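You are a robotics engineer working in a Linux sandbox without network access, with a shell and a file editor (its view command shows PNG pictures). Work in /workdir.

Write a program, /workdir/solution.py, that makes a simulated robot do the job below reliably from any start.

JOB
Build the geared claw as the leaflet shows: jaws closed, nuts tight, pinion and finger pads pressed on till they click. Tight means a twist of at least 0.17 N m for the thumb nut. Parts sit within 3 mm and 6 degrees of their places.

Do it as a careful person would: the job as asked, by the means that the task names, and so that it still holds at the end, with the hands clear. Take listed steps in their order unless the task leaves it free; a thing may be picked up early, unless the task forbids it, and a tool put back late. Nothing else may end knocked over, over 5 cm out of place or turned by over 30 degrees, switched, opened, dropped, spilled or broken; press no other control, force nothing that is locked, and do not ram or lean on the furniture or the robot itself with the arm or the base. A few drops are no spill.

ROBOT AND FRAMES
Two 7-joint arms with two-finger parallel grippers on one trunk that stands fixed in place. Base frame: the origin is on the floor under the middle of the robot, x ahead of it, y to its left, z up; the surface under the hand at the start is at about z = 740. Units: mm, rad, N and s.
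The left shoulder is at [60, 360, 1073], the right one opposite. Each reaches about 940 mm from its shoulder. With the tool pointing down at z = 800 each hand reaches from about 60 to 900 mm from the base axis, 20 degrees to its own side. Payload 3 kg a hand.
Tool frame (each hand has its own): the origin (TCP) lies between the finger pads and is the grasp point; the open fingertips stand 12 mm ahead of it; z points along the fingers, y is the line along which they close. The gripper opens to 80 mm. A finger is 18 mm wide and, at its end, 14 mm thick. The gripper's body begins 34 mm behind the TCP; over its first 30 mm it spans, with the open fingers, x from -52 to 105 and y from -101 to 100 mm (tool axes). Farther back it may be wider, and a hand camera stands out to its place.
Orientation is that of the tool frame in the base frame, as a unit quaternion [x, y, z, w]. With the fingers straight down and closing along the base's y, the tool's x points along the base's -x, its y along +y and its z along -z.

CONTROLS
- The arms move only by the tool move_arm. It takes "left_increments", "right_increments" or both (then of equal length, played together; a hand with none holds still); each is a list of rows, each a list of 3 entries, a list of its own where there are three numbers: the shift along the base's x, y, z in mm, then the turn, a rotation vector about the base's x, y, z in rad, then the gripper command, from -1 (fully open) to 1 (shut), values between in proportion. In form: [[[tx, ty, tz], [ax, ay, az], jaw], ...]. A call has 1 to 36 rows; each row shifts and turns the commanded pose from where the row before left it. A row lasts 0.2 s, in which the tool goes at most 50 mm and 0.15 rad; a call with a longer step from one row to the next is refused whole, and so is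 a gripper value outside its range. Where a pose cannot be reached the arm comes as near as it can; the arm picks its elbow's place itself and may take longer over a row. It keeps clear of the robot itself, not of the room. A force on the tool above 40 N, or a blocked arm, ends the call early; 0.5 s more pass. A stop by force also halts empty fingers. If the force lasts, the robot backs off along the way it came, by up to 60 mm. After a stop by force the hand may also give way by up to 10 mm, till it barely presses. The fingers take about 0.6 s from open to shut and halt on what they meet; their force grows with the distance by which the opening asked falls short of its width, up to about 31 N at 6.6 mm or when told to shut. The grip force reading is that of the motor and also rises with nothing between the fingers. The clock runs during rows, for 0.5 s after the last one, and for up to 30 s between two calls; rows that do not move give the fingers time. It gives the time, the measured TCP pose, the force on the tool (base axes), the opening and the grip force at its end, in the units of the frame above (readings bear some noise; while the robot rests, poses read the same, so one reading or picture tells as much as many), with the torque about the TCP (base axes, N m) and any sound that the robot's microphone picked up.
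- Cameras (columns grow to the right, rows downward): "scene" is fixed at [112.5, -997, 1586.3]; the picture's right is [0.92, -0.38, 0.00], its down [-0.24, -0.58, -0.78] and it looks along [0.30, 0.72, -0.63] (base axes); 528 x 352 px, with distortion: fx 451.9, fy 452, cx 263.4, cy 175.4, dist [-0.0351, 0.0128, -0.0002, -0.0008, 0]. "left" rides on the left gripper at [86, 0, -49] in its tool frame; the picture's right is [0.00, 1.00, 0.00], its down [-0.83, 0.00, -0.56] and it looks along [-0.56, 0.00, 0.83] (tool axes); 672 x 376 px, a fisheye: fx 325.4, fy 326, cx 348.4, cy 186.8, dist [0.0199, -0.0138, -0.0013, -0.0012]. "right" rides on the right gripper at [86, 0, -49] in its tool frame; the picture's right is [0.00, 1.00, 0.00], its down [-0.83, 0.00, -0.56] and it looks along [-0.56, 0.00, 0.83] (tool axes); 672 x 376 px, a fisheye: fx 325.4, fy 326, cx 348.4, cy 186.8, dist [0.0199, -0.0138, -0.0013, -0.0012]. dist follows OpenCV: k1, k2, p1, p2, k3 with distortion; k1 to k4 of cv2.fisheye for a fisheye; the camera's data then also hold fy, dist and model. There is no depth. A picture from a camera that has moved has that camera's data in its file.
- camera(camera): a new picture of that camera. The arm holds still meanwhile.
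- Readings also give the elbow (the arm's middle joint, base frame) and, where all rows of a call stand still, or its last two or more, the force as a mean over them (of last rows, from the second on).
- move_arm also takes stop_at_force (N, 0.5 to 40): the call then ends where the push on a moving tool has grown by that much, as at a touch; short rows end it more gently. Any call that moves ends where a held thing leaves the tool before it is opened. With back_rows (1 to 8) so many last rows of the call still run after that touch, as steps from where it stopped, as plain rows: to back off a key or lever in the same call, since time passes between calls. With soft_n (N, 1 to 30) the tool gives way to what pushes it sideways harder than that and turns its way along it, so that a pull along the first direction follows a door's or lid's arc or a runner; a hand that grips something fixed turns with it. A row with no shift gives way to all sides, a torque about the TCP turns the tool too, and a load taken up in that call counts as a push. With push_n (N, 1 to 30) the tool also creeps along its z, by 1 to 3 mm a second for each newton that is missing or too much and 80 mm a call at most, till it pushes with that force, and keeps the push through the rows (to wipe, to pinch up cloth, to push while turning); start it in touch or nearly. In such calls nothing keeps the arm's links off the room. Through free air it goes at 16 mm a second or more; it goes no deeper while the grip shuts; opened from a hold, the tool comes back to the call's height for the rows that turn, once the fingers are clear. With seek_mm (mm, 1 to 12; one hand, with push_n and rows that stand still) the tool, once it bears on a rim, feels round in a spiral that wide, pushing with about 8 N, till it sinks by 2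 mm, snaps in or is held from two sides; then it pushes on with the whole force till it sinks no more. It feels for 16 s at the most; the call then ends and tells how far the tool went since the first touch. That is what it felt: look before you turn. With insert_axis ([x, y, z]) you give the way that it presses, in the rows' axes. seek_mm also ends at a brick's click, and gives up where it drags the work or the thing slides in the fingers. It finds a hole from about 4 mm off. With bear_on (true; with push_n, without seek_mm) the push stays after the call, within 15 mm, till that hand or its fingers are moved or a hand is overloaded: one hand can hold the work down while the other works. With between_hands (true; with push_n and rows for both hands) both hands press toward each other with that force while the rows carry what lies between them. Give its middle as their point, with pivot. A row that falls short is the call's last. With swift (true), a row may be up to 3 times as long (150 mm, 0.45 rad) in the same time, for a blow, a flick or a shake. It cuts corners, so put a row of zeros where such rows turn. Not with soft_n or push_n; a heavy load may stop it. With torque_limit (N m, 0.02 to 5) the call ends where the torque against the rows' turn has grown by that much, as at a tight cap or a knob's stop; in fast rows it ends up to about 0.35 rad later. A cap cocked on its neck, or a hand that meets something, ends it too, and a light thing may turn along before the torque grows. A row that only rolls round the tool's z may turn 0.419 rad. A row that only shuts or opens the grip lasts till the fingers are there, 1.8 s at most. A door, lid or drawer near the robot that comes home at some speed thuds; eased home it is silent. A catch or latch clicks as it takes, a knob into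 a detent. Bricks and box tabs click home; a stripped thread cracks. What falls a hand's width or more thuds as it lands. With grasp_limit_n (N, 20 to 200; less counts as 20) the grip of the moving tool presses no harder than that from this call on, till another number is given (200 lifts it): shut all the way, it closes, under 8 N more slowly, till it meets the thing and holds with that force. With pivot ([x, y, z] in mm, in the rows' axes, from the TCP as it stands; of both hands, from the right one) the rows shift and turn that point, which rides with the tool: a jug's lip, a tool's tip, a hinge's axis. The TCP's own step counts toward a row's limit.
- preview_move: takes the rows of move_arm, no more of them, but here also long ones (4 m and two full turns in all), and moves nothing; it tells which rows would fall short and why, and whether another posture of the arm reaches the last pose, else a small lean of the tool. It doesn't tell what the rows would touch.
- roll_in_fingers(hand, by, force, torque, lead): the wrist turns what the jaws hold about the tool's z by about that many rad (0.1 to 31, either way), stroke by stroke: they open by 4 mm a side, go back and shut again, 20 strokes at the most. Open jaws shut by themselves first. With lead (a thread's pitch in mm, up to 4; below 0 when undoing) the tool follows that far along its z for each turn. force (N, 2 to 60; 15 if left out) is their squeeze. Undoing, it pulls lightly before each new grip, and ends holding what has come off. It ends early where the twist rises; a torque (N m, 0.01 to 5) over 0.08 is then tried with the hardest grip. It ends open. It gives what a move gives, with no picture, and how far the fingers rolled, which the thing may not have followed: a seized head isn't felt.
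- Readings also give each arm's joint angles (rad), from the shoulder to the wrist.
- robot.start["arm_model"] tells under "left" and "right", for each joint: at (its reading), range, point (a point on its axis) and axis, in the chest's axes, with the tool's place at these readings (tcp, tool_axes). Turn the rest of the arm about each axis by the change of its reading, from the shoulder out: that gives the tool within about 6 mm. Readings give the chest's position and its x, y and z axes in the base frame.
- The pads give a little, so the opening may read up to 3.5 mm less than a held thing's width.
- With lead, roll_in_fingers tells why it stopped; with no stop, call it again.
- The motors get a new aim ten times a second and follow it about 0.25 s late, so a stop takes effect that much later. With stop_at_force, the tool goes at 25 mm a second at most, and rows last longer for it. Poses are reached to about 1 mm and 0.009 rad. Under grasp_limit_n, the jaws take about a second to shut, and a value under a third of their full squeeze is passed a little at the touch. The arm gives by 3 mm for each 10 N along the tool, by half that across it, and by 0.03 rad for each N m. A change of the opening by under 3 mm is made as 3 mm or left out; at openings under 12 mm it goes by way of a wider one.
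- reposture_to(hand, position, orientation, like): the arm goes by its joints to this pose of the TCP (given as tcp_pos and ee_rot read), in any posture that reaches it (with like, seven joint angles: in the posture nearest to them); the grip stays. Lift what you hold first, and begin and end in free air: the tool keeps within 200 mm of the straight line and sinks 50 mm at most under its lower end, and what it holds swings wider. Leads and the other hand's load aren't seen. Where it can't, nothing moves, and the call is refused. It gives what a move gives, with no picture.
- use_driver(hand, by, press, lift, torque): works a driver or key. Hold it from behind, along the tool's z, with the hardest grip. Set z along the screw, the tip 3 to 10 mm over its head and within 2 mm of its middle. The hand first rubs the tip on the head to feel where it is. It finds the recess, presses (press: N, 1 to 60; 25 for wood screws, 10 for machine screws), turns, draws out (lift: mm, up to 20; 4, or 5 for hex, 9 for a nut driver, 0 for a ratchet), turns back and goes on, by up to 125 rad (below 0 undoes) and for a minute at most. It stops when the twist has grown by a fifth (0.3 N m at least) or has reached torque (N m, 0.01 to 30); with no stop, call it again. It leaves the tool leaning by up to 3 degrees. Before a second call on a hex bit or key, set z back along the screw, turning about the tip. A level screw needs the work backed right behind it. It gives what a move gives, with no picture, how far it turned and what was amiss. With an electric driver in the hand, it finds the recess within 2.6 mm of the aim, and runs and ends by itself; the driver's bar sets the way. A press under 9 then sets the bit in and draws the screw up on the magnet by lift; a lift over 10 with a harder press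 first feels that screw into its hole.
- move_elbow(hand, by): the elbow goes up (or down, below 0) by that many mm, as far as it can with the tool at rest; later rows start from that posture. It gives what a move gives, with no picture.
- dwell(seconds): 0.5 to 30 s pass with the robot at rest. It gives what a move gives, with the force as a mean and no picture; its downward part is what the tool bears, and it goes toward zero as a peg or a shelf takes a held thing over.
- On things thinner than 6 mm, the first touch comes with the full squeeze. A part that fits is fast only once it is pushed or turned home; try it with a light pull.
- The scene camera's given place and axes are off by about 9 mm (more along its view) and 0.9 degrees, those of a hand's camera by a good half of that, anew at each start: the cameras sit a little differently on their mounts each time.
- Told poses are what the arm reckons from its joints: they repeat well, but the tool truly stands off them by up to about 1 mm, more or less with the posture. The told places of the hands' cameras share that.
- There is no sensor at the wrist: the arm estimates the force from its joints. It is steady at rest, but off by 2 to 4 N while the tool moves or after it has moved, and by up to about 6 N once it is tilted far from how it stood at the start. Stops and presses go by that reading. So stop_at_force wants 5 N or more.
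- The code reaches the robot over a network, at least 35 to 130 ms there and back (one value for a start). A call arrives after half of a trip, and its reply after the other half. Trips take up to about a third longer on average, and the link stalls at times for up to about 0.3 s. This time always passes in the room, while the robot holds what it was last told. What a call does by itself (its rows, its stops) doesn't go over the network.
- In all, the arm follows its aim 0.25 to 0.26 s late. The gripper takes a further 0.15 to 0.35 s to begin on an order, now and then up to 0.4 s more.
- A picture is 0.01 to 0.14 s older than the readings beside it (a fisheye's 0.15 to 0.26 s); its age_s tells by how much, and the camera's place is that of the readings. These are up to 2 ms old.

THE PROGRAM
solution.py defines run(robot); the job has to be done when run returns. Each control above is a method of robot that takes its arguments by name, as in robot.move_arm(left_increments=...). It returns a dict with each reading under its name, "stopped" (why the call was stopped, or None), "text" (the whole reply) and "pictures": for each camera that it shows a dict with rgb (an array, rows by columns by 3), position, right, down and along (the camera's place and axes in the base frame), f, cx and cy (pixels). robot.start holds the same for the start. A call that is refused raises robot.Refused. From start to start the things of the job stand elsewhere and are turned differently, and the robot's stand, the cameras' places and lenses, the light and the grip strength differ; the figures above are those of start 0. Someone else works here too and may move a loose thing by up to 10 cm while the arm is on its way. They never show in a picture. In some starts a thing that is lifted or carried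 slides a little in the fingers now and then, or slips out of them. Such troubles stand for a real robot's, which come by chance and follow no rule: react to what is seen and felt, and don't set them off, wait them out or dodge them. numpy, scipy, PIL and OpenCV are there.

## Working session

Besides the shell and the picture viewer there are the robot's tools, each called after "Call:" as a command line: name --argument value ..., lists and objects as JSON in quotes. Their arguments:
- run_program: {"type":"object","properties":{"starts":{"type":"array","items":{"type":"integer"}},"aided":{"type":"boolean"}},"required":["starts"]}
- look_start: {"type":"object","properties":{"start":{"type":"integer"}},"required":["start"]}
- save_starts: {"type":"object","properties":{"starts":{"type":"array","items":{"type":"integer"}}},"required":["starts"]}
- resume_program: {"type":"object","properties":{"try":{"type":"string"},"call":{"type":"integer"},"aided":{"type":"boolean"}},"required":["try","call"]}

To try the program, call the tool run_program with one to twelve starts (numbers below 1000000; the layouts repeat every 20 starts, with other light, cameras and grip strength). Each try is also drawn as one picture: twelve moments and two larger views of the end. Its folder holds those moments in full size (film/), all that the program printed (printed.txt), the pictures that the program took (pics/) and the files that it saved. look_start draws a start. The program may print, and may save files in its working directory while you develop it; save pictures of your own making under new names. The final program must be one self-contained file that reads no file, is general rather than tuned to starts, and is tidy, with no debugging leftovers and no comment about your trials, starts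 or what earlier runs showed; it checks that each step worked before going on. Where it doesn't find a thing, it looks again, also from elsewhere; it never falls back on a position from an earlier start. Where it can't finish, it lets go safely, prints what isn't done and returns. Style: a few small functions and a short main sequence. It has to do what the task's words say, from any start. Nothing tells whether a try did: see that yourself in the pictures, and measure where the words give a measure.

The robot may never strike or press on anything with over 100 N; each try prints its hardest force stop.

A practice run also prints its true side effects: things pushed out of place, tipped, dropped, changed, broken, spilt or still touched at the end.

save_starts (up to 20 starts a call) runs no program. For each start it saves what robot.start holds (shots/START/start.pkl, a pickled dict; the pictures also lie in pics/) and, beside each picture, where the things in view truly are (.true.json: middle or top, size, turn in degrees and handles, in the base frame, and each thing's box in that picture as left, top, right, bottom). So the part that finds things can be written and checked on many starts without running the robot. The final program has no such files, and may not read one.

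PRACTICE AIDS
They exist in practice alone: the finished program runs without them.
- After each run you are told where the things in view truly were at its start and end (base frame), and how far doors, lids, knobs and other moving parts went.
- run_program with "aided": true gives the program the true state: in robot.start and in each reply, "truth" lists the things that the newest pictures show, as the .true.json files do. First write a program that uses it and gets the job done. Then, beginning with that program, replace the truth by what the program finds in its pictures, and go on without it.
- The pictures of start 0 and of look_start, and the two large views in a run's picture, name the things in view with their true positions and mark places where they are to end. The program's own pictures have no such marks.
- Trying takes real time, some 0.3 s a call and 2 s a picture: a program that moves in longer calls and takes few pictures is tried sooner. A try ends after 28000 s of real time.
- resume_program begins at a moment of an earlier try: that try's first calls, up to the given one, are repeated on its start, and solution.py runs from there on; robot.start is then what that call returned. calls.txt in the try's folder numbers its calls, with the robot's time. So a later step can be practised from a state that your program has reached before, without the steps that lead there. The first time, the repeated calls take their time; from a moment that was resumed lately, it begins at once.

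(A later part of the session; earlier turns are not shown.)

```bash
cd /workdir; cat src/s1_shapes.py src/s2_vision.py
```

```text
"""Builds the geared claw: finds each part with the hand cameras, fits it, and checks that it sits.

Lengths are in mm and angles in degrees; poses are 4 x 4 matrices. A part's own frame has its
origin under its bore (or middle), z up, and the base's axes once the part is mounted.
"""
from contextlib import suppress
from dataclasses import dataclass
from functools import lru_cache
from itertools import chain, islice, product

import cv2
import numpy as np
from scipy.spatial.transform import Rotation

UP = np.array([0.0, 0.0, 1.0])


class Trouble(Exception):
    """A step did not work out."""


# ---------------------------------------------------------------- geometry

def turn(axes, *degrees):
    return Rotation.from_euler(axes, degrees if len(axes) > 1 else degrees[0], degrees=True).as_matrix()


def pose(position=(0, 0, 0), axes=np.eye(3)):
    matrix = np.eye(4)
    matrix[:3, :3], matrix[:3, 3] = axes, position
    return matrix


def apply(matrix, points):
    return np.asarray(points, float) @ matrix[:3, :3].T + matrix[:3, 3]


def inverse(matrix):
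    return pose(-matrix[:3, 3] @ matrix[:3, :3], matrix[:3, :3].T)


def nudge(change):
    """The pose of a shift (first three numbers) and a rotation vector (last three)."""
    return pose(change[:3], Rotation.from_rotvec(np.radians(change[3:])).as_matrix())


def wrap(angle, period=360.0):
    return (angle + period / 2) % period - period / 2


def heading(vector):
    return np.degrees(np.arctan2(vector[1], vector[0]))


def lean(matrix):
    return np.degrees(np.arccos(np.clip(matrix[2, 2], -1, 1)))


def grid(*axes):
    return np.array(list(product(*axes)), float)


def ring(radius, x=0.0, y=0.0):
    angles = np.linspace(0, 2 * np.pi, max(12, int(2.2 * radius)), endpoint=False)
    return np.stack([x + radius * np.cos(angles), y + radius * np.sin(angles)], 1)


def box(x0, x1, y0, y1):
    return np.array([[x0, y0], [x1, y0], [x1, y1], [x0, y1]], float)


def rounded(x, y, radius):
    rings = np.vstack([ring(radius, a, b) for a, b in grid((radius - x, x - radius), (radius - y, y - radius))])
    return cv2.convexHull(rings.astype(np.float32))[:, 0].astype(float)


def bar(start, end, first_width, last_width):
    start, end = np.array(start, float), np.array(end, float)
    side = np.array([start[1] - end[1], end[0] - start[0]]) / np.linalg.norm(end - start) / 2
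    return np.array([start - side * first_width, end - side * last_width,
                     end + side * last_width, start + side * first_width])


def gear(root, tip, angles):
    spokes = [turn("z", angle)[:2, 0] for angle in angles]
    return [(ring(root), 0, 9)] + [(bar(way * (root - 1), way * tip, 5.3, 2.4), 0, 9) for way in spokes]


def corners(outline, low, high):
    return np.vstack([np.c_[outline, np.full(len(outline), z)] for z in (low, high)])


def prism_edges(outline, low, high, spacing):
    """Rows of point, direction and the normals of the two faces that meet there."""
    rows = []
    sides = np.c_[np.roll(outline, -1, 0) - outline, np.zeros(len(outline))]
    lengths = np.linalg.norm(sides, axis=1)
    normals = np.cross(sides, UP) / lengths[:, None]
    for k, corner in enumerate(outline):
        count = max(1, round(lengths[k] / spacing))
        for share, (z, face) in product((np.arange(count) + 0.5) / count, ((low, -UP), (high, UP))):
            rows.append([np.r_[corner, z] + share * sides[k], sides[k] / lengths[k], normals[k], face])
        for z in np.arange(low + spacing / 2, high - spacing / 3, spacing):
            rows.append([np.r_[corner, z], UP, normals[k], normals[k - 1]])
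    return np.array(rows), normals


class Shape:
    """A union of upright convex prisms (outline, bottom, top), with the rims of its holes."""

    def __init__(self, prisms, holes=(), spacing=2.5):
        self.prisms = prisms
        self.walls = np.zeros((len(prisms), 2 + max(len(prism[0]) for prism in prisms), 4)) + [0, 0, 0, -1]
        edges = []
        for walls, (outline, low, high) in zip(self.walls, prisms):
            rows, normals = prism_edges(outline, low, high, spacing)
            walls[:len(outline)] = np.c_[normals, -(normals[:, :2] * outline).sum(1)]
            walls[-2:] = [[0, 0, 1, -high], [0, 0, -1, low]]
            edges.append(rows)
        self.corners = [corners(*prism) for prism in prisms]
        self.centres = np.array([points.mean(0) for points in self.corners])
        self.radii = np.array([np.linalg.norm(points - points.mean(0), axis=1).max() for points in self.corners])
        edges = np.vstack(edges)
        self.skin = edges[:, 0]
        self.middle = (self.skin.min(0) + self.skin.max(0)) / 2
        self.radius = np.linalg.norm(self.skin - self.middle, axis=1).max()
        upright = edges[:, 1, 2:] > 0.5
        outside = edges[:, 0] + 0.2 * edges[:, 2] + np.where(upright, 0.2, -0.2) * edges[:, 3]
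        edges = [edges[~self.contains(outside)]]
        for outline, z, face in holes:
            rows = prism_edges(outline, z, z, min(spacing, 2.0))[0][::2]
            rows[:, 2:] = face * UP
            edges.append(rows)
        self.edges = np.vstack(edges)
        self.rim = np.arange(len(self.edges)) >= len(edges[0])

    def contains(self, points):
        return (self.walls @ np.c_[points, np.ones(len(points))].T < 0).all(1).any(0)

    def hides(self, points, eye):
        """Which points this shape hides from the eye; all in its own frame."""
        rays = eye - points
        rays /= np.linalg.norm(rays, axis=1)[:, None]
        off_line = np.linalg.norm(np.cross(rays[:, None], self.centres - eye), axis=2)
        ray, prism = np.nonzero(off_line < self.radii)
        walls = self.walls[prism]
        gaps = np.einsum("nwk,nk->nw", walls[..., :3], points[ray]) + walls[..., 3]
        rates = np.einsum("nwk,nk->nw", walls[..., :3], rays[ray]) + 1e-9
        enter = np.where(rates < 0, -gaps / rates, 0).max(1)
        leave = np.where(rates > 0, -gaps / rates, np.inf).min(1)
        return np.isin(np.arange(len(points)), ray[leave > enter + 0.5])

    def seen_from(self, eye):
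        """The edge samples that show from the eye, and which of them lie on an outline."""
        facing = np.einsum("nfk,nk->nf", self.edges[:, 2:], eye - self.edges[:, 0]) > 0
        outline = facing[:, 0] != facing[:, 1]
        sharp = self.rim | ((self.edges[:, 2] * self.edges[:, 3]).sum(1) < 0.75)
        shown = np.flatnonzero(outline | (facing.all(1) & sharp))
        shown = shown[~self.hides(self.edges[shown, 0], eye)]
        return self.edges[shown], outline[shown]


def bore(radius, low, high, x=0.0, y=0.0):
    return [(ring(radius, x, y), low, -1), (ring(radius, x, y), high, 1)]


def jaw_shape(side, first_tooth):
    elbow, tip = (-48, side * 9.85), (PIN_X, -side * PIN_Y)
    limbs = [bar((0, 0), elbow, 16, 16), bar(elbow, tip, 16, 16), ring(8, *elbow), ring(8, *tip)]
    prisms = gear(20.3, 26.7, first_tooth + 22.5 * np.arange(11)) + [(limb, 0, 9) for limb in limbs]
    return Shape(prisms + [(ring(2.4, *tip), 9, 18)], bore(4.2, 0, 9), 3.5)


def finger_boxes(opening):
    """The fingers in the tool frame, as ranges of x, y and z."""
    slices = ((9, 0, 14.5, -6, 12), (10, 0, 19, -14, -6), (11, 5, 26, -34, -14))
    return [((-x, x), sorted(side * (opening / 2 + y) for y in (inner, outer)), (back, front))
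            for side in (1, -1) for x, inner, outer, back, front in slices]


def box_surfaces(boxes, spacing):
    points = [grid(*(np.linspace(a, b, int((b - a) / spacing) + 2) for a, b in ranges)) for ranges in boxes]
    return np.vstack([block[((block == block.min(0)) | (block == block.max(0))).any(1)] for block in points])


@lru_cache(None)
def finger_faces(opening):
    return grid((-9, -4.5, 0, 4.5, 9), (-opening / 2, opening / 2), np.arange(-13.5, 12.1, 1.5))


@lru_cache(None)
def hand_points(opening):
    """Points on the fingers, the gripper's body, its camera and the wrist, in the tool frame."""
    body = [((-26, 26), (-103, 103), (-100, -32)), ((-53, -26), (-20, 20), (-82, -43)),
            ((72, 94), (-17, 17), (-85, -47)), ((26, 108), (-17, 17), (-98, -64))]
    wrist = [((-66, 66), (-100, 100), (-170, -100)), ((-60, 60), (-60, 60), (-270, -170))]
    return np.vstack([box_surfaces(finger_boxes(opening), 4), box_surfaces(body, 8), box_surfaces(wrist, 30)])


# ---------------------------------------------------------------- the kit

BOLT_X, BOLT_Y, BOLT_TOP = 18.6, 24.0, 39.0       # from the middle of the base plate's top face
PIN_X, PIN_Y = -85.5, 14.8                        # from a jaw's bore
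BOARD_Z, TABLE_Z = -24.0, -38.0                   # from the base plate's top face

BASE = Shape([(rounded(80.7, 55.2, 6), -6, 0), (box(-75.6, -57.6, -50, 50), 0, 10)]
             + [(ring(radius, BOLT_X, y), low, high) for y in (BOLT_Y, -BOLT_Y)
                for radius, low, high in ((4, 0, 20), (3, 20, BOLT_TOP))],
             [(box(54.3, 67.5, 7.1, 30.8), 0, 1)], 4.0)
RAILS = [box(-28, 86, y - 3, y + 3) for y in (-198, -182, 182, 198)] + [
    box(-139, -91, y - 3, y + 3) for y in (-234, -206)]
BOARD = Shape([(box(-190, 130, -310, 310), TABLE_Z, BOARD_Z), (box(-79, 79, -54, 54), BOARD_Z, -6)]
              + [(rail, BOARD_Z, BOARD_Z + 8) for rail in RAILS + [box(-91, 82, -65, 65)]], spacing=40)
LEAFLET = Shape([(box(0, 3, -210, 210), 0, 300)], spacing=10)
SERVO = Shape([(box(-6, 6, -11.3, 11.3), 0, 22.3), (box(-6, 6, -16, 16), 16, 18),
               (ring(5.5, 0, 5.3), 22.3, 26), (ring(2.5, 0, 5.3), 26, 31.5)])
SPACER = Shape([(ring(11), 0, 10)], bore(4.3, 0, 10))
NUT = Shape([(ring(7), 0, 4), (ring(12.3), 4, 13)], bore(3.15, 0, 13))
PAD = Shape([(ring(8.5), 0, 13.5), (ring(7.3), 13.5, 15)], bore(2.5, 0, 15)[:1])
PINION = Shape(gear(14.5, 20.6, range(15, 360, 30)) + [(ring(7), 9, 19)], bore(2.8, 0, 20)[:1])
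BRIDGE = Shape([(rounded(12, 40, 5), 0, 6)], bore(3.3, 0, 6, 0, BOLT_Y) + bore(3.3, 0, 6, 0, -BOLT_Y))
RED_JAW, GREEN_JAW = jaw_shape(1, -135), jaw_shape(-1, -101.25)


def attitudes(leans, step, about="y"):
    """Ways to lie, in groups: leant by one angle about an own axis, and turned to every heading."""
    return [[turn("z", yaw) @ turn(about, angle) for yaw in np.arange(0, 360, step)] for angle in leans]


@dataclass(eq=False)
class Kind:
    name: str
    count: int
    shape: Shape
    colour: str
    period: float          # the turn about z that leaves it the same; 0 if it is round
    two_faced: bool        # whether either face may be up
    ways: list             # groups of attitudes in which it may lie, the usual one first
    grips: list            # point between the pads, heading of the tool, width there
    steady: float = 20     # the lean from which it safely falls back upright


ROUND_WAYS = attitudes((0, 180), 360) + attitudes((30, 50, 70, 90, 115, 145), 20)
JAW_WAYS = attitudes((0, 180, 90, -90), 7.5, "x")
SERVOS = Kind("servo", 1, SERVO, "blue", 360, False, attitudes((0, 90, -90), 15) + attitudes((75, -75), 15, "x"),
              [((0, 0, 23), 90, 12), ((0, 0, 16), 0, 32), ((0, 0, 6), 0, 22.6)], 6)
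SPACERS = Kind("spacer", 2, SPACER, "white", 0, True, ROUND_WAYS[:1] + ROUND_WAYS[2:6], [((0, 0, 5), 0, 22)], 40)
NUTS = Kind("thumb nut", 2, NUT, "brass", 0, False, ROUND_WAYS, [((0, 0, 8.5), 0, 24.5)], 40)
PADS = Kind("finger pad", 2, PAD, "black", 0, False, ROUND_WAYS[:2] + attitudes((45, 90), 20), [((0, 0, 7), 0, 17)])
PINIONS = Kind("pinion", 1, PINION, "white", 30, False,
               [attitudes((0,), 7.5)[0][:4]] + attitudes((25, 90, 145, 180), 20), [((0, 0, 15), 0, 14)])
BRIDGES = Kind("bridge", 1, BRIDGE, "orange", 180, True, attitudes((0, 90), 7.5), [((0, 0, 3), 90, 24)])
RED_JAWS = Kind("red jaw", 1, RED_JAW, "red", 360, False, JAW_WAYS, [((-32, 6.6, 4.5), -11.6, 16)])
GREEN_JAWS = Kind("green jaw", 1, GREEN_JAW, "green", 360, False, JAW_WAYS, [((-32, -6.6, 4.5), 11.6, 16)])
KINDS = (RED_JAWS, GREEN_JAWS, SERVOS, PINIONS, BRIDGES, NUTS, SPACERS, PADS)


# ---------------------------------------------------------------- seeing

MOUNT = pose([86, 0, -49], turn("zy", 90, -34.12))    # a hand camera in its tool frame
BOARD_COLOUR = np.array([180.0, 153.0, 107.0])
COLOURS = {                                           # ranges of hue, saturation and value
    "white": ((-999, 999), (-9, 0.2), (95, 999)),
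    "black": ((-999, 999), (-9, 0.45), (-99, 55)),
    "blue": ((-150, -110), (0.45, 9), (30, 999)),
    "red": ((-20, 11), (0.45, 9), (50, 999)),
    "green": ((95, 175), (0.25, 9), (35, 999)),
    "brass": ((33, 70), (0.66, 9), (45, 999)),
    "orange": ((29.5, 41), (0.49, 0.72), (85, 999)),
}


class Lens:
    """What is learnt about one hand camera: how it sits on its mount, and its white balance."""

    def __init__(self):
        self.skew, self.gain = np.eye(4), np.ones(3)


class View:
    """One fisheye picture of a hand camera."""

    def __init__(self, picture, tcp, opening, lens):
        self.rgb, self.lens = picture["rgb"].astype(np.float32), lens
        self.focal = np.array([picture["f"], picture["fy"]])
        self.centre = np.array([picture["cx"], picture["cy"]])
        self.warp = [*picture["dist"][3::-1], 1.0]
        axes = Rotation.from_matrix(np.array([picture[way] for way in ("right", "down", "along")]).T)
        self.tool = pose(tcp, axes.as_matrix() @ MOUNT[:3, :3].T)
        self.opening = opening
        self.prepare()

    def prepare(self):
        """Works out what depends on the lens; to be repeated when that is known better."""
        self.free = self.clear_of_fingers()
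        self.ridges = self.edge_field()
        balanced = cv2.GaussianBlur(self.rgb, None, 0.7) * self.lens.gain.astype(np.float32)
        self.hsv = cv2.cvtColor(balanced, cv2.COLOR_RGB2HSV)
        self.hsv[..., 0] = wrap(self.hsv[..., 0])
        self.colours = {}

    @property
    def camera(self):
        return self.tool @ MOUNT @ self.lens.skew

    @property
    def eye(self):
        return self.camera[:3, 3]

    def project(self, points, skew=np.eye(4)):
        local = apply(inverse(self.camera @ skew), points)
        radius = np.hypot(local[..., 0], local[..., 1]) + 1e-9
        angle = np.arctan2(radius, local[..., 2])
        bent = angle * np.polyval(self.warp, np.minimum(angle, 1.3) ** 2)
        return self.centre + self.focal * local[..., :2] * (bent / radius)[..., None]

    def onto(self, pixels, z):
        """Where the rays through these pixels meet the level plane at height z."""
        flat = (np.asarray(pixels, float) - self.centre) / self.focal
        bent = angle = np.linalg.norm(flat, axis=-1, keepdims=True) + 1e-9
        for _ in range(5):
            angle = bent / np.polyval(self.warp, angle ** 2)
        rays = np.concatenate([flat * np.sin(angle) / bent, np.cos(angle)], -1) @ self.camera[:3, :3].T
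        return self.eye + rays * (z - self.eye[2]) / np.minimum(rays[..., 2:], -0.01)

    def clear_of_fingers(self):
        free = np.zeros(self.rgb.shape[:2], np.uint8)
        cv2.circle(free, tuple(int(c) for c in self.centre), 315, 1, -1)
        free[:4] = free[-4:] = free[:, -4:] = 0
        for ranges in finger_boxes(self.opening + 1):
            hull = cv2.convexHull(self.project(apply(self.tool, grid(*ranges))).astype(np.int32))
            cv2.fillConvexPoly(free, hull, 0)
        return cv2.erode(free, np.ones((5, 5), np.uint8)).astype(np.float32)

    def edge_field(self):
        """Per pixel the doubled angle of the edge there, as a vector of length up to one."""
        smooth = cv2.GaussianBlur(np.sqrt(self.rgb + 10) * 22, None, 0.8)
        dx, dy = (cv2.Sobel(smooth, -1, k, 1 - k, scale=1 / 8) for k in (1, 0))
        xx, yy, xy = (dx * dx).sum(2), (dy * dy).sum(2), (dx * dy).sum(2)
        return np.dstack([xx - yy, 2 * xy]) * (self.free / (xx + yy + 60))[..., None]

    def colour(self, name):
        """Per pixel, from 0 to 1, how much it has this colour."""
        if name not in self.colours:
            low, high = np.array(COLOURS[name], np.float32).T
            inside = np.minimum(self.hsv - low, high - self.hsv) / np.float32([4, 0.1, 20])
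            self.colours[name] = np.clip(inside.min(2) + 0.5, 0, 1) * self.free
        return self.colours[name]

    def sample(self, image, pixels):
        pixels = np.asarray(pixels, np.float32)
        flat = np.atleast_3d(pixels.reshape(-1, *pixels.shape[-2:]))
        values = cv2.remap(image, flat[..., 0], flat[..., 1], cv2.INTER_LINEAR)
        return values.reshape(pixels.shape[:-1] + image.shape[2:])

    def shows(self, points):
        return self.sample(self.free, self.project(np.atleast_2d(points))) > 0.99

    def trace(self, shape, where, others=()):
        """A shape's edges as they would show: own points, pixels, outward normals, outline flags."""
        edges, outline = shape.seen_from(apply(inverse(where), self.eye))
        points = apply(where, edges[:, 0])
        shown = self.shows(points)
        for other, at in others:
            shown &= ~other.hides(apply(inverse(at), points), apply(inverse(at), self.eye))
        edges, pixels = edges[shown], self.project(points[shown])
        along, out = (self.project(apply(where, edges[:, 0] + 0.2 * way)) - pixels
                      for way in (edges[:, 1], edges[:, 2] + edges[:, 3]))
        normals = along[:, ::-1] * [1, -1] / (np.linalg.norm(along, axis=1)[:, None] + 1e-9)
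        normals *= np.where((normals * out).sum(1) < 0, -1, 1)[:, None]
        return edges[:, 0], pixels, normals, outline[shown]

    def nearest_edges(self, pixels, normals, reach):
        """How far along each normal the picture's edge lies, and whether there is one."""
        steps = np.arange(-reach - 1, reach + 1.01, 0.25)
        lines = pixels[:, None] + steps[:, None] * normals[:, None]
        profile = sum(self.sample(self.rgb, lines + k * normals[:, None, ::-1] * [1, -1]) for k in (-1, 0, 1)) / 3
        slope, steps = np.linalg.norm(profile[:, 6:] - profile[:, :-6], axis=2), steps[4:-4]
        before, here, after = slope[:, :-2], slope[:, 1:-1], slope[:, 2:]
        peaks = np.where((here >= before) & (here >= after), here, 0)
        best = np.arange(len(pixels)), np.argmax(peaks ** 0.7 * np.exp(-(steps / reach) ** 2), 1)
        bend = np.minimum(before[best] - 2 * here[best] + after[best], -1e-6)
        return steps[best[1]] + 0.125 * (before[best] - after[best]) / bend, peaks[best] > 10


def doubled(normals):
    return np.c_[normals[:, 0] ** 2 - normals[:, 1] ** 2, 2 * normals[:, 0] * normals[:, 1]]


def support(shape, where, views, others=()):
    """How well the pictures bear out each edge sample of a shape at this pose, from -1 to 1."""
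    scores = [np.zeros(0)]
    for view in views:
        _, pixels, normals, _ = view.trace(shape, where, others)
        if len(pixels):
            scores.append((view.sample(view.ridges, pixels) * doubled(normals)).sum(1))
    return np.concatenate(scores)


def fit(shape, where, views, slack, others=(), pivot=None, reaches=(3, 2, 1.5), lens_slack=(0,) * 6):
    """Moves a pose until the shape's edges lie on the pictures' edges.

    slack is how far the pose may be off along and about the pivot's axes; with lens_slack the
    camera's seat on its mount is corrected as well.
    """
    slack = np.r_[slack, lens_slack].astype(float)
    loose, pivot = slack > 0, pose(apply(where, shape.middle)) if pivot is None else pivot

    def changed(values):
        change = np.zeros(12)
        change[loose] = values * slack[loose]
        return pivot @ nudge(change[:6]) @ inverse(pivot) @ where, nudge(change[6:])

    def misses(values):
        moved, skew = changed(values)
        return np.concatenate([((view.project(apply(moved, points), skew) - pixels) * normals).sum(1)
                               for view, points, pixels, normals in pairs] + [np.zeros(0)])

    values, lens, seat = np.zeros(loose.sum()), views[0].lens, views[0].lens.skew
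    for reach in reaches:
        pairs = []
        for view in views:
            points, pixels, normals, _ = view.trace(shape, changed(values)[0], others)
            if len(points):
                offsets, found = view.nearest_edges(pixels, normals, reach)
                pairs.append((view, points[found], (pixels + offsets[:, None] * normals)[found], normals[found]))
        lens.skew = seat
        values = robust_step(misses, values, reach / 4)
        lens.skew = seat @ changed(values)[1]
    return changed(values)[0]


def robust_step(misses, values, scale):
    """One Gauss-Newton step that discounts misses beyond the scale and keeps the values small."""
    errors, unit = misses(values), np.eye(len(values))
    slopes = np.array([(misses(values + 0.01 * way) - errors) / 0.01 for way in unit])
    step, weights = 0 * values, 1 / (1 + (errors / scale / 3) ** 2)
    for _ in range(8):
        step = -np.linalg.solve(slopes * weights @ slopes.T + 0.5 * unit, slopes * weights @ errors + 0.5 * values)
        weights = 1 / (1 + ((errors + step @ slopes) / scale) ** 2)
    return values + step


def search(shape, colour, guesses, views, shifts, others=()):
    """Slides each guessed pose over the shifts; gives (score, pose) for each, the best first."""
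    scores = np.zeros((len(guesses), len(shifts)))
    middle = apply(guesses[0], shape.middle)
    for view in views:
        zoom = min(1.0, float(np.linalg.norm(view.eye - middle) / view.focal[0]))
        field = cv2.GaussianBlur(np.dstack([view.ridges, view.colour(colour)]), None, 0.8 / zoom)
        field = cv2.warpAffine(field / zoom ** 0.5, zoom * np.eye(2, 3), field.shape[1::-1])
        moves = zoom * (view.project(middle + shifts) - view.project(middle))
        margin = int(np.abs(moves).max()) + 2
        for score, guess in zip(scores, guesses):
            _, pixels, normals, outline = view.trace(shape, guess, others)
            if len(pixels):
                score += view.sample(correlate(field, zoom * pixels, normals, outline, margin), moves + margin)
    best = [(score.max(), pose(shifts[score.argmax()]) @ guess) for score, guess in zip(scores, guesses)]
    return sorted(best, key=lambda entry: -entry[0])


def correlate(field, pixels, normals, outline, margin):
    """The match of traced edges, and of the colour step across the outline, for each pixel shift."""
    corner = np.floor(pixels.min(0)) - 4
    size = (np.ceil(pixels.max(0)) + 5 - corner).astype(int)
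    stencil = np.zeros((size[1], size[0], 3), np.float32)
    columns, rows = np.round(pixels - corner).astype(int).T
    np.add.at(stencil[..., :2], (rows, columns), doubled(normals))
    for side in (1, -1):
        columns, rows = np.round(pixels - corner + 2 * side * normals)[outline].astype(int).T
        np.add.at(stencil[..., 2], (rows, columns), -0.5 * side)
    window = cv2.warpAffine(field, np.c_[np.eye(2), margin - corner], tuple(size + 2 * margin))
    return cv2.matchTemplate(window, stencil, cv2.TM_CCORR) - 0.15 * len(pixels)


def levelled(shape, where):
    """The nearest pose with the part's axis plumb."""
    axis = where[:3, 2] * np.sign(where[2, 2])
    pivot = pose(apply(where, shape.middle))
    return pivot @ nudge(np.r_[0, 0, 0, np.degrees(np.cross(axis, UP))]) @ inverse(pivot) @ where


def plainest(kind, where):
    """Of the poses that look alike, the one with its top up and, if round, its y level."""
    pivot = pose(kind.shape.middle)
    if kind.two_faced and where[2, 2] < 0:
        where = where @ pivot @ pose(axes=turn("y", 180)) @ inverse(pivot)
    if not kind.period:
        spin = heading(where[2, :2]) if abs(where[2, 2]) < 0.999 else -heading(where[:, 0]) * where[2, 2]
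        where = where @ pose(axes=turn("z", spin))
    return where


def match(shape, where, views, others=()):
    scores = support(shape, where, views, others)
    return scores.sum() / (len(scores) + 5)


def sunk(shape, where, others):
    """The share of a shape that would lie inside the other things."""
    points = apply(where, shape.middle + 0.9 * (shape.skin - shape.middle)) + 2.5 * UP
    return sum(other.contains(apply(inverse(at), points)).mean() for other, at in others)


def recognise(kind, middle, views, others, reach=12):
    """The pose of a part of this kind near a point, however it lies, and how well it matches."""
    shape, found = kind.shape, []
    sideways = np.linspace(-reach, reach, 21)
    shifts = grid(sideways, sideways, np.arange(-12, 13, 2))
    for group in kind.ways:
        guesses = [pose(middle - way @ shape.middle, way) for way in group]
        for _, where in search(shape, kind.colour, guesses, views, shifts, others)[:2]:
            where = fit(shape, where, views, (3, 3, 3, 12, 12, 12), others)
            if abs(wrap(lean(where), 180)) < 7:
                where = fit(shape, levelled(shape, where), views, (2, 2, 2, 0, 0, 5), others)
            scores = support(shape, where, views, others) - 2 * sunk(shape, where, others)
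            found.append(((scores - 0.3).sum(), scores.sum() / (len(scores) + 5), where))
        _, quality, where = max(found, key=lambda entry: entry[0])
        if len(found) > 1 and quality > (0.55 if kind.period else 0.68) and abs(where[2, 2]) > 0.999:
            break
    return plainest(kind, where), quality


def blobs(view, kind, z):
    """Where the rays to patches of a kind's colour and of about its size meet the height z."""
    mask = cv2.morphologyEx((view.colour(kind.colour) > 0.5).astype(np.uint8), cv2.MORPH_OPEN, np.ones((3, 3)))
    for contour in cv2.findContours(mask, cv2.RETR_LIST, cv2.CHAIN_APPROX_NONE)[0]:
        outline = view.onto(contour[:, 0], z)[:, :2].astype(np.float32)
        centre, sides, _ = cv2.minAreaRect(outline)
        if 0.5 < max(sides) / kind.shape.radius < 3.2 and cv2.contourArea(contour, True) < 0:
            yield np.r_[centre, z]


def vote(views, marks, places, yaws):
    """For each yaw the place where marks (colour, points, weight) agree best; the best pose first."""
    ranked = []
    for yaw in yaws:
        scores = np.zeros(len(places))
        for view, (colour, points, weight) in product(views, marks):
            pixels = view.project(places[:, None] + points @ turn("z", yaw).T)
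            scores += weight * view.sample(view.colour(colour), pixels).mean(1)
        ranked.append((scores.max(), pose(places[scores.argmax()], turn("z", yaw))))
    return [where for _, where in sorted(ranked, key=lambda entry: -entry[0])]
```

```bash
cd /workdir; cat src/s3_motion.py src/s4_bench.py
```

```text
# ---------------------------------------------------------------- moving

DOWN = turn("y", 180)


def attitude(yaw, tilt=0.0, roll=0.0):
    """Fingers down, turned by yaw; a positive tilt raises the camera's side."""
    return turn("ZYX", yaw, tilt, roll) @ DOWN


def angles_of(tool):
    (xx, _, _), (yx, _, _), (zx, zy, zz) = tool[:3, :3] @ DOWN.T
    return np.degrees([np.arctan2(yx, xx), -np.arcsin(np.clip(zx, -1, 1)), np.arctan2(zy, zz)])


def raised(where, by):
    return pose(by * UP) @ where


class Hand:
    def __init__(self, robot, side):
        self.robot, self.side, self.reply = robot, side, robot.start
        self.sign = 1 if side == "left" else -1
        self.shoulder = np.array([60.0, 360.0 * self.sign, 1073.0])
        self.home = pose([430, 440 * self.sign, 1250], DOWN)
        self.lens, self.opening = Lens(), 80.0
        self.load = None    # the part in the fingers and its pose in the tool frame

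    def read(self, name):
        return np.array(self.reply[f"{self.side}_{name}"], float)

    @property
    def tool(self):
        return pose(self.read("tcp_pos"), Rotation.from_quat(self.read("ee_rot")).as_matrix())

    @property
    def width(self):
        return float(self.read("grip_width"))

    def easy_yaw(self, tool):
        """The yaw that puts the last joint in the middle of its range."""
        return heading(tool[:3, 3] - self.shoulder) - 45 * self.sign

    def twist(self, tool):
        return wrap(angles_of(tool)[0] - self.easy_yaw(tool))

    def strain(self, tool):
        """How hard a pose is for the arm by reach, wrist turn and wrist bend; beyond 1 it is too hard."""
        axis = tool[:3, 2]
        flange = tool[:3, 3] - 207 * axis - self.shoulder
        across = flange - (flange @ axis) * axis
        wrist = flange - 88 * across / np.linalg.norm(across)
        reach, out = np.linalg.norm(wrist), np.hypot(*wrist[:2])
        bend = np.arccos(np.clip((reach ** 2 + 393 ** 2 - 327 ** 2) / (2 * 393 * reach), -1, 1))
        forearm = np.arctan2(wrist[2], out) - bend + 0.21
        straightness = np.degrees(forearm - np.arctan2(axis[2], axis[:2] @ wrist[:2] / out))
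        return max(abs(reach - 470) / 238, abs(self.twist(tool)) / 145, (50 - straightness) / 45)

    def path(self, goals, step=48.0, swing=7.5):
        """Poses from here through the goals, turning the way that the wrist allows."""
        poses = [self.tool]
        near = self.easy_yaw(self.tool) + self.sign * (np.degrees(self.read("joint angles")[6]) + 45)
        last = angles_of(self.tool)
        last[0] = near + wrap(last[0] - near)
        for goal in goals:
            start, angles = poses[-1][:3, 3], angles_of(goal)
            near = last[0] if abs(wrap(angles[0] - last[0])) < 10 else self.easy_yaw(goal)
            angles[0] = near + wrap(angles[0] - near)
            count = max(np.linalg.norm(goal[:3, 3] - start) / step, np.abs(angles - last).sum() / swing)
            for share in np.linspace(0, 1, int(count) + 2)[1:]:
                poses.append(pose(start + share * (goal[:3, 3] - start), attitude(*last + share * (angles - last))))
            last = angles
        return poses

    def rows(self, poses):
        turns = (Rotation.from_matrix(b[:3, :3] @ a[:3, :3].T).as_rotvec() for a, b in zip(poses, poses[1:]))
        return [[(b - a)[:3, 3].tolist(), spin.tolist(), 1 - self.opening / 40]
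                for a, b, spin in zip(poses, poses[1:], turns)]

    def play(self, poses, **options):
        """Runs through the poses; gives the reason if the arm stopped early."""
        rows = self.rows(poses)
        for first in range(0, len(rows), 36):
            self.reply = self.robot.move_arm(**{f"{self.side}_increments": rows[first:first + 36]}, **options)
            if self.reply["stopped"]:
                break
        return self.reply["stopped"]

    def move(self, *goals, step=48.0):
        for way in (goals, goals[-1:]):
            poses = self.path(way, step)
            stopped = self.play(poses + poses[-1:] * 2)
            if stopped:
                raise Trouble(f"the {self.side} hand was stopped: {stopped}")
            if np.linalg.norm((self.tool - goals[-1])[:3, 3]) < 4:
                return
        raise Trouble(f"the {self.side} hand does not get there")

    def reaches(self, *goals):
        rows = self.rows(self.path(goals, 150, 30))
        return "short" not in self.robot.preview_move(**{f"{self.side}_increments": rows[:36]})["text"]

    def lower(self, goal, step=3.0):
        """Feels its way straight down to the goal; gives the height that is left."""
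        for _ in range(3):
            height = self.tool[2, 3] - goal[2, 3]
            stopped = self.play(self.path([raised(goal, max(height - 2, 0)), goal], step), stop_at_force=7)
            left = self.tool[2, 3] - goal[2, 3]
            if not stopped or min(left, height - left) < 1.5:
                break
        return left

    def stay(self, rows, **options):
        self.play([self.tool] * (rows + 1), **options)

    def grip(self, opening):
        self.opening = float(opening)
        self.stay(4)

    def look(self):
        picture = self.robot.camera(camera=self.side)["pictures"][self.side]
        return View(picture, self.read("tcp_pos"), self.width, self.lens)

    def contorted(self):
        return np.abs(self.read("joint angles")[[2, 4]]).max() > 0.9

    def straighten(self, tool):
        """Goes by the joints to this pose, with the elbow on top."""
        bearing = heading(tool[:3, 3] - self.shoulder)
        like = np.radians([-self.sign * bearing, 0, 0, 120, 0, 55, self.sign * self.twist(tool) - 45])
        with suppress(self.robot.Refused):
            self.reply = self.robot.reposture_to(
                hand=self.side, position=tool[:3, 3].tolist(), like=like.tolist(),
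                orientation=Rotation.from_matrix(tool[:3, :3]).as_quat().tolist())


class Relief:
    """The height of everything on the table, each thing widened by a margin."""

    ORIGIN = np.array([-200.0, -900.0])

    def __init__(self, solids, floor, margin):
        slabs = [apply(where, corners(outline, z, min(z + 10, high))) for shape, where in solids
                 for outline, low, high in shape.prisms for z in np.arange(low, high, 10)]
        heights = np.full((1800, 1500), floor, np.float32)
        for slab in sorted(slabs, key=lambda slab: slab[:, 2].max()):
            hull = cv2.convexHull(np.round(slab[:, :2] - self.ORIGIN).astype(np.int32))
            cv2.fillConvexPoly(heights, hull, float(slab[:, 2].max()))
        self.heights = cv2.dilate(heights, cv2.getStructuringElement(cv2.MORPH_ELLIPSE, (2 * margin + 1,) * 2))

    def at(self, points):
        columns, rows = np.round(points[..., :2] - self.ORIGIN).astype(int).T
        return self.heights[rows.clip(0, 1799), columns.clip(0, 1499)]

    def clears(self, tool, opening):
        points = apply(tool, hand_points(round(opening)))
        return (points[:, 2] - self.at(points)).min() > 0.2


# ---------------------------------------------------------------- the bench

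@dataclass(eq=False)
class Part:
    kind: Kind
    where: np.ndarray

    @property
    def middle(self):
        return apply(self.where, self.kind.shape.middle)


class Bench:
    """The two hands, and what is known of the things in front of them."""

    def __init__(self, robot):
        self.hands = [Hand(robot, side) for side in ("right", "left")]
        self.board = self.base = self.leaflet = self.busy = None
        self.parts, self.mounted = [], {}

    def level(self, z):
        return self.base[2, 3] + z

    def solids(self, without=None):
        fixed = [(BOARD, self.board), (BASE, self.base), (LEAFLET, pose([-3, 0, 0]) @ self.leaflet)]
        return fixed + [(part.kind.shape, part.where) for part in self.parts if part is not without]

    def around(self, point, without=None):
        """The things that could hide something at this point."""
        return [(shape, where) for shape, where in self.solids(without)
                if np.linalg.norm(apply(where, shape.middle) - point) < shape.radius + 80 and shape is not LEAFLET]

    def relief(self, margin, without=None):
        return Relief(self.solids(without), self.level(TABLE_Z), margin)

    def over(self, tool):
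        """The pose above this one from which the hand and its load pass over everything."""
        return raised(tool, max(0, self.level(BOLT_TOP + 48) - tool[2, 3]))

    def route(self, hand, start, goal):
        """Up, across and down; the wrist turns with the fingers plumb, clear of the leaflet and in reach."""
        relief, ends = self.relief(8), [self.over(start), self.over(goal)]
        yaws = np.linspace(*(hand.easy_yaw(end) + hand.twist(end) for end in ends), 3)

        def awkward(tool):
            turned = (pose(tool[:3, 3], attitude(yaw)) for yaw in range(0, 360, 45))
            return max(hand.strain(tool), 1) + sum(not relief.clears(each, 80) for each in turned)

        across = [min((pose(point + [shift, 0, 0], attitude(yaw)) for shift in (0, -40, 40, -80, 80, -130)), key=awkward)
                  for point, yaw in zip(np.linspace(*ends, 3)[:, :3, 3], yaws)]
        return [ends[0], *across, ends[1], goal]

    def unwind(self, hand):
        """An arm that has wound itself up would swing its elbow out; it takes a plain posture first."""
        if hand.contorted():
            clear = raised(hand.tool, max(0, self.level(BOLT_TOP + 110) - hand.tool[2, 3]))
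            hand.play(hand.path([clear]))
            hand.straighten(clear)

    def park(self, hand):
        if np.linalg.norm((hand.tool - hand.home)[:3, 3]) > 20:
            if self.leaflet is None:
                hand.play(hand.path([hand.home]))
            else:
                self.unwind(hand)
                hand.play(hand.path(self.route(hand, hand.tool, hand.home)))
        if np.linalg.norm((hand.tool - hand.home)[:3, 3]) > 20:
            hand.straighten(hand.home)

    def make_way(self, hand):
        for other in self.hands:
            if other is not hand:
                self.park(other)
        self.unwind(hand)
        self.busy = hand

    def travel(self, hand, goal):
        self.make_way(hand)
        hand.move(*self.route(hand, hand.tool, goal))

    def loose(self, kind):
        return [part for part in self.parts if part.kind is kind and part not in self.mounted.values()]


def aimed(target, distance, yaw, tilt):
    """The tool pose from which the camera looks at the target from that distance."""
    axes = attitude(yaw, tilt)
    return pose(target - axes @ apply(MOUNT, distance * UP), axes)


def find_base(bench):
    """Looks over the table from above until the base shows."""
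    strip, plate = grid([-67], range(-40, 41, 16), [10]), grid((-40, 0, 70), (-40, -10, 45), [0])
    beside = np.vstack([strip + [20, 0, -10], strip - [20, 0, 10], plate])
    marks = [("white", strip, 2), ("white", beside, -2), ("orange", plate, 1)]
    places = grid(range(300, 800, 7), range(-400, 400, 7), [740 - TABLE_Z])
    for (x, y), hand in product(((460, 60), (360, 200), (580, 200)), bench.hands):
        for each in bench.hands:
            bench.park(each)
        hand.move(pose([x, y * hand.sign, 1090], attitude(0, 5)))
        views = [hand.look()]
        for base in vote(views, marks, places, range(-180, 180, 12))[:10]:
            base = fit(BASE, base, views, (9, 9, 5, 0, 0, 9), reaches=(8, 6, 4, 3, 2))
            if match(BASE, base, views) > 0.55:
                bench.board = bench.base = base
                return find_leaflet(bench, views)
    raise Trouble("the base was not found")


def find_leaflet(bench, views):
    """The leaflet is a wide white sheet that leans back behind the board."""
    leaning, across = pose(axes=turn("y", 27)), range(-195, 196, 39)
    sheet = apply(leaning, grid([0], across, (8, 50)))
    edge = np.vstack([grid([-8], across, [0]), apply(leaning, grid([0], (-218, 218), (10, 40, 70)))])
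    marks = [("white", sheet, 1), ("white", edge, -1)]
    start = np.r_[bench.base[:2, 3], bench.level(TABLE_Z)]
    foot = vote(views, marks, start + grid(range(120, 400, 8), range(-200, 201, 20), [0]), range(-30, 31, 3))[0]
    yaws = heading(foot[:, 0]) + np.arange(-3, 3.1, 0.75)
    foot = vote(views, marks, foot[:3, 3] + grid(range(-16, 17, 2), range(-24, 25, 4), [0]), yaws)[0]
    bench.leaflet = foot @ leaning


def look_from(bench, hand, stands):
    """A picture from each stand (x and y from the base, distance, yaw, tilt) that the arm can take."""
    views, relief, hand.opening = [], bench.relief(10), 80.0
    for x, y, distance, yaw, tilt in stands:
        target = bench.base[:3, 3] + [x, y * hand.sign, 0]
        for tool in (aimed(target, distance, yaw * hand.sign, tilt - less) for less in (0, 10, 20)):
            if hand.strain(tool) < 1 and relief.clears(raised(tool, -15), 80):
                bench.travel(hand, tool)
                views.append(hand.look())
                break
    return views


NEAR_STANDS = ((0, 0, 215, 0, 0), (0, 0, 200, 0, 28), (0, 0, 190, -90, 28), (0, 0, 200, -90, -20), (0, 0, 190, -150, 0))
WIDE_STANDS = ((90, 30, 250, -90, 0), (70, 190, 300, 0, 0), (-90, 240, 300, 0, 20), (-110, 60, 300, 0, 20))


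def calibrate(bench, hand):
    """Learns from views of the base how the hand's camera really sits; gives those views."""
    views = look_from(bench, hand, NEAR_STANDS + WIDE_STANDS)
    base = fit(BASE, bench.base, views, (9, 9, 5, 0, 0, 3), reaches=(20, 16, 12, 8, 5, 3, 2, 1.5),
               lens_slack=(8, 8, 8, 1.5, 1.5, 1.5))
    wood = apply(base, grid(range(-160, 120, 20), (-280, -260, -140, -120, 120, 140, 260, 280), [BOARD_Z]))
    tones = np.vstack([view.sample(view.rgb, view.project(wood))[view.shows(wood)] for view in views])
    hand.lens.gain = BOARD_COLOUR / np.median(tones, axis=0)
    for view in views:
        view.prepare()
    if match(BASE, base, views) < 0.55:
        raise Trouble(f"the {hand.side} camera's views of the base do not agree")
    bench.board = bench.base = base
    return views


def sightings(bench, kind, views):
    """Places where several views show a patch like this kind, the most seen first."""
    eyes, points = [], []
    for view in views:
        for point in blobs(view, kind, bench.level(BOARD_Z + 5)):
            x, y, _ = apply(inverse(bench.base), point)
            if abs(x) < 330 and abs(y) < 600 and not hidden(point, view.eye, [(LEAFLET, bench.leaflet)]):
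                eyes.append(view.eye)
                points.append(point)
    points = np.reshape(points, (-1, 3))
    slopes = points - np.reshape(eyes, (-1, 3))
    levels = points + np.arange(-12, 40, 3)[:, None, None] * slopes / slopes[:, 2:]
    while levels.shape[1]:
        gaps = np.linalg.norm(levels[:, :, None] - levels[:, None], axis=3) / (5 + 0.3 * kind.shape.radius)
        votes = np.exp(-gaps ** 2).sum(2) - 0.01 * np.abs(levels[..., 2] - bench.level(BOARD_Z + 5))
        level, best = np.unravel_index(votes.argmax(), votes.shape)
        yield levels[level, gaps[level, best] < 1].mean(0)
        levels = levels[:, gaps[level, best] > 1.5]


def hidden(point, eye, others):
    return any(shape.hides(apply(inverse(at), [point]), apply(inverse(at), eye))[0] for shape, at in others)


def best_views(views, point, others, count=4):
    """The views that show a point from nearest by, of one camera if possible."""
    shown = [view for view in views if view.shows(point)[0] and not hidden(point, view.eye, others)]
    shown.sort(key=lambda view: np.linalg.norm(view.eye - point))
    alike = [view for view in shown if view.lens is shown[0].lens]
    return (alike if len(alike) > 2 else shown)[:count]


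def look_again(bench, times):
    """New views of the table, each time from somewhat other places."""
    spread, aside = ((1, 0), (1.3, 35), (1.7, -35))[times % 3]
    stands = [(x + aside, y * spread, *rest) for x, y, *rest in NEAR_STANDS[:1] + WIDE_STANDS]
    return [view for hand in bench.hands for view in look_from(bench, hand, stands)]


def survey(bench, views):
    """Finds all loose parts anew."""
    bench.parts = list(bench.mounted.values())
    relief = bench.relief(0)
    for kind in KINDS:
        wanted, found = kind.count - sum(part.kind is kind for part in bench.parts), []
        for point in islice(sightings(bench, kind, views), 12):
            if sum(quality > 0.5 for quality, _ in found) >= wanted:
                break
            point[2] = max(point[2], min(relief.at(point), bench.level(0)) + 5)
            others = bench.around(point)
            known = bench.parts + [part for quality, part in found if quality > 0.5]
            seen = best_views(views, point + 4 * UP, others)
            if len(seen) > 1 and all(np.linalg.norm(part.middle - point) > 14 for part in known):
                where, quality = recognise(kind, point, seen, others, 8 + 0.2 * kind.shape.radius)
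                found.append((quality, Part(kind, where)))
        for quality, part in sorted(found, key=lambda entry: -entry[0])[:wanted]:
            if quality > 0.2:
                bench.parts.append(part)


def viewpoints(bench, hand, point, others=()):
    """Tool poses that show a point from nearby, each from a direction far from those before it."""
    relief, options = bench.relief(8), []
    height = bench.over(pose(point))[2, 3] - MOUNT[2, 3] - point[2]
    for yaw, slant in product(range(0, 360, 15), (12, 27, 42)):
        way = turn("z", yaw) @ [-np.tan(np.radians(slant)), 0, 1]
        tool = pose(point + height * way - attitude(yaw) @ MOUNT[:3, 3], attitude(yaw))
        if hand.strain(tool) < 0.98 and relief.clears(tool, 80) and not hidden(point, point + height * way, others):
            options.append((tool, way / np.linalg.norm(way)))
    apart = np.array([way[2] for _, way in options])
    for _ in options:
        tool, taken = options[np.argmax(apart - [0.25 * hand.strain(tool) for tool, _ in options])]
        apart = np.minimum(apart, [np.linalg.norm(way - taken) for _, way in options])
        yield tool


def examine(bench, part):
    """Looks at a loose part from close by until its pose is sure; gives the views."""
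    for hand in sorted(bench.hands, key=lambda hand: abs(np.linalg.norm(part.middle - hand.shoulder) - 560)):
        views, others = [], bench.around(part.middle, part)
        for tool in islice(viewpoints(bench, hand, part.middle, others), 4):
            hand.opening = 80.0
            bench.travel(hand, tool)
            views.append(hand.look())
            if len(views) > 1:
                where, quality = recognise(part.kind, part.middle, views, others)
                if quality > (0.5 if lean(where) < 1 else 0.35 if len(views) == 4 else 1):
                    part.where = where
                    return views
        if len(views) > 1:
            break
    raise Trouble(f"the {part.kind.name} is not where it was")
```

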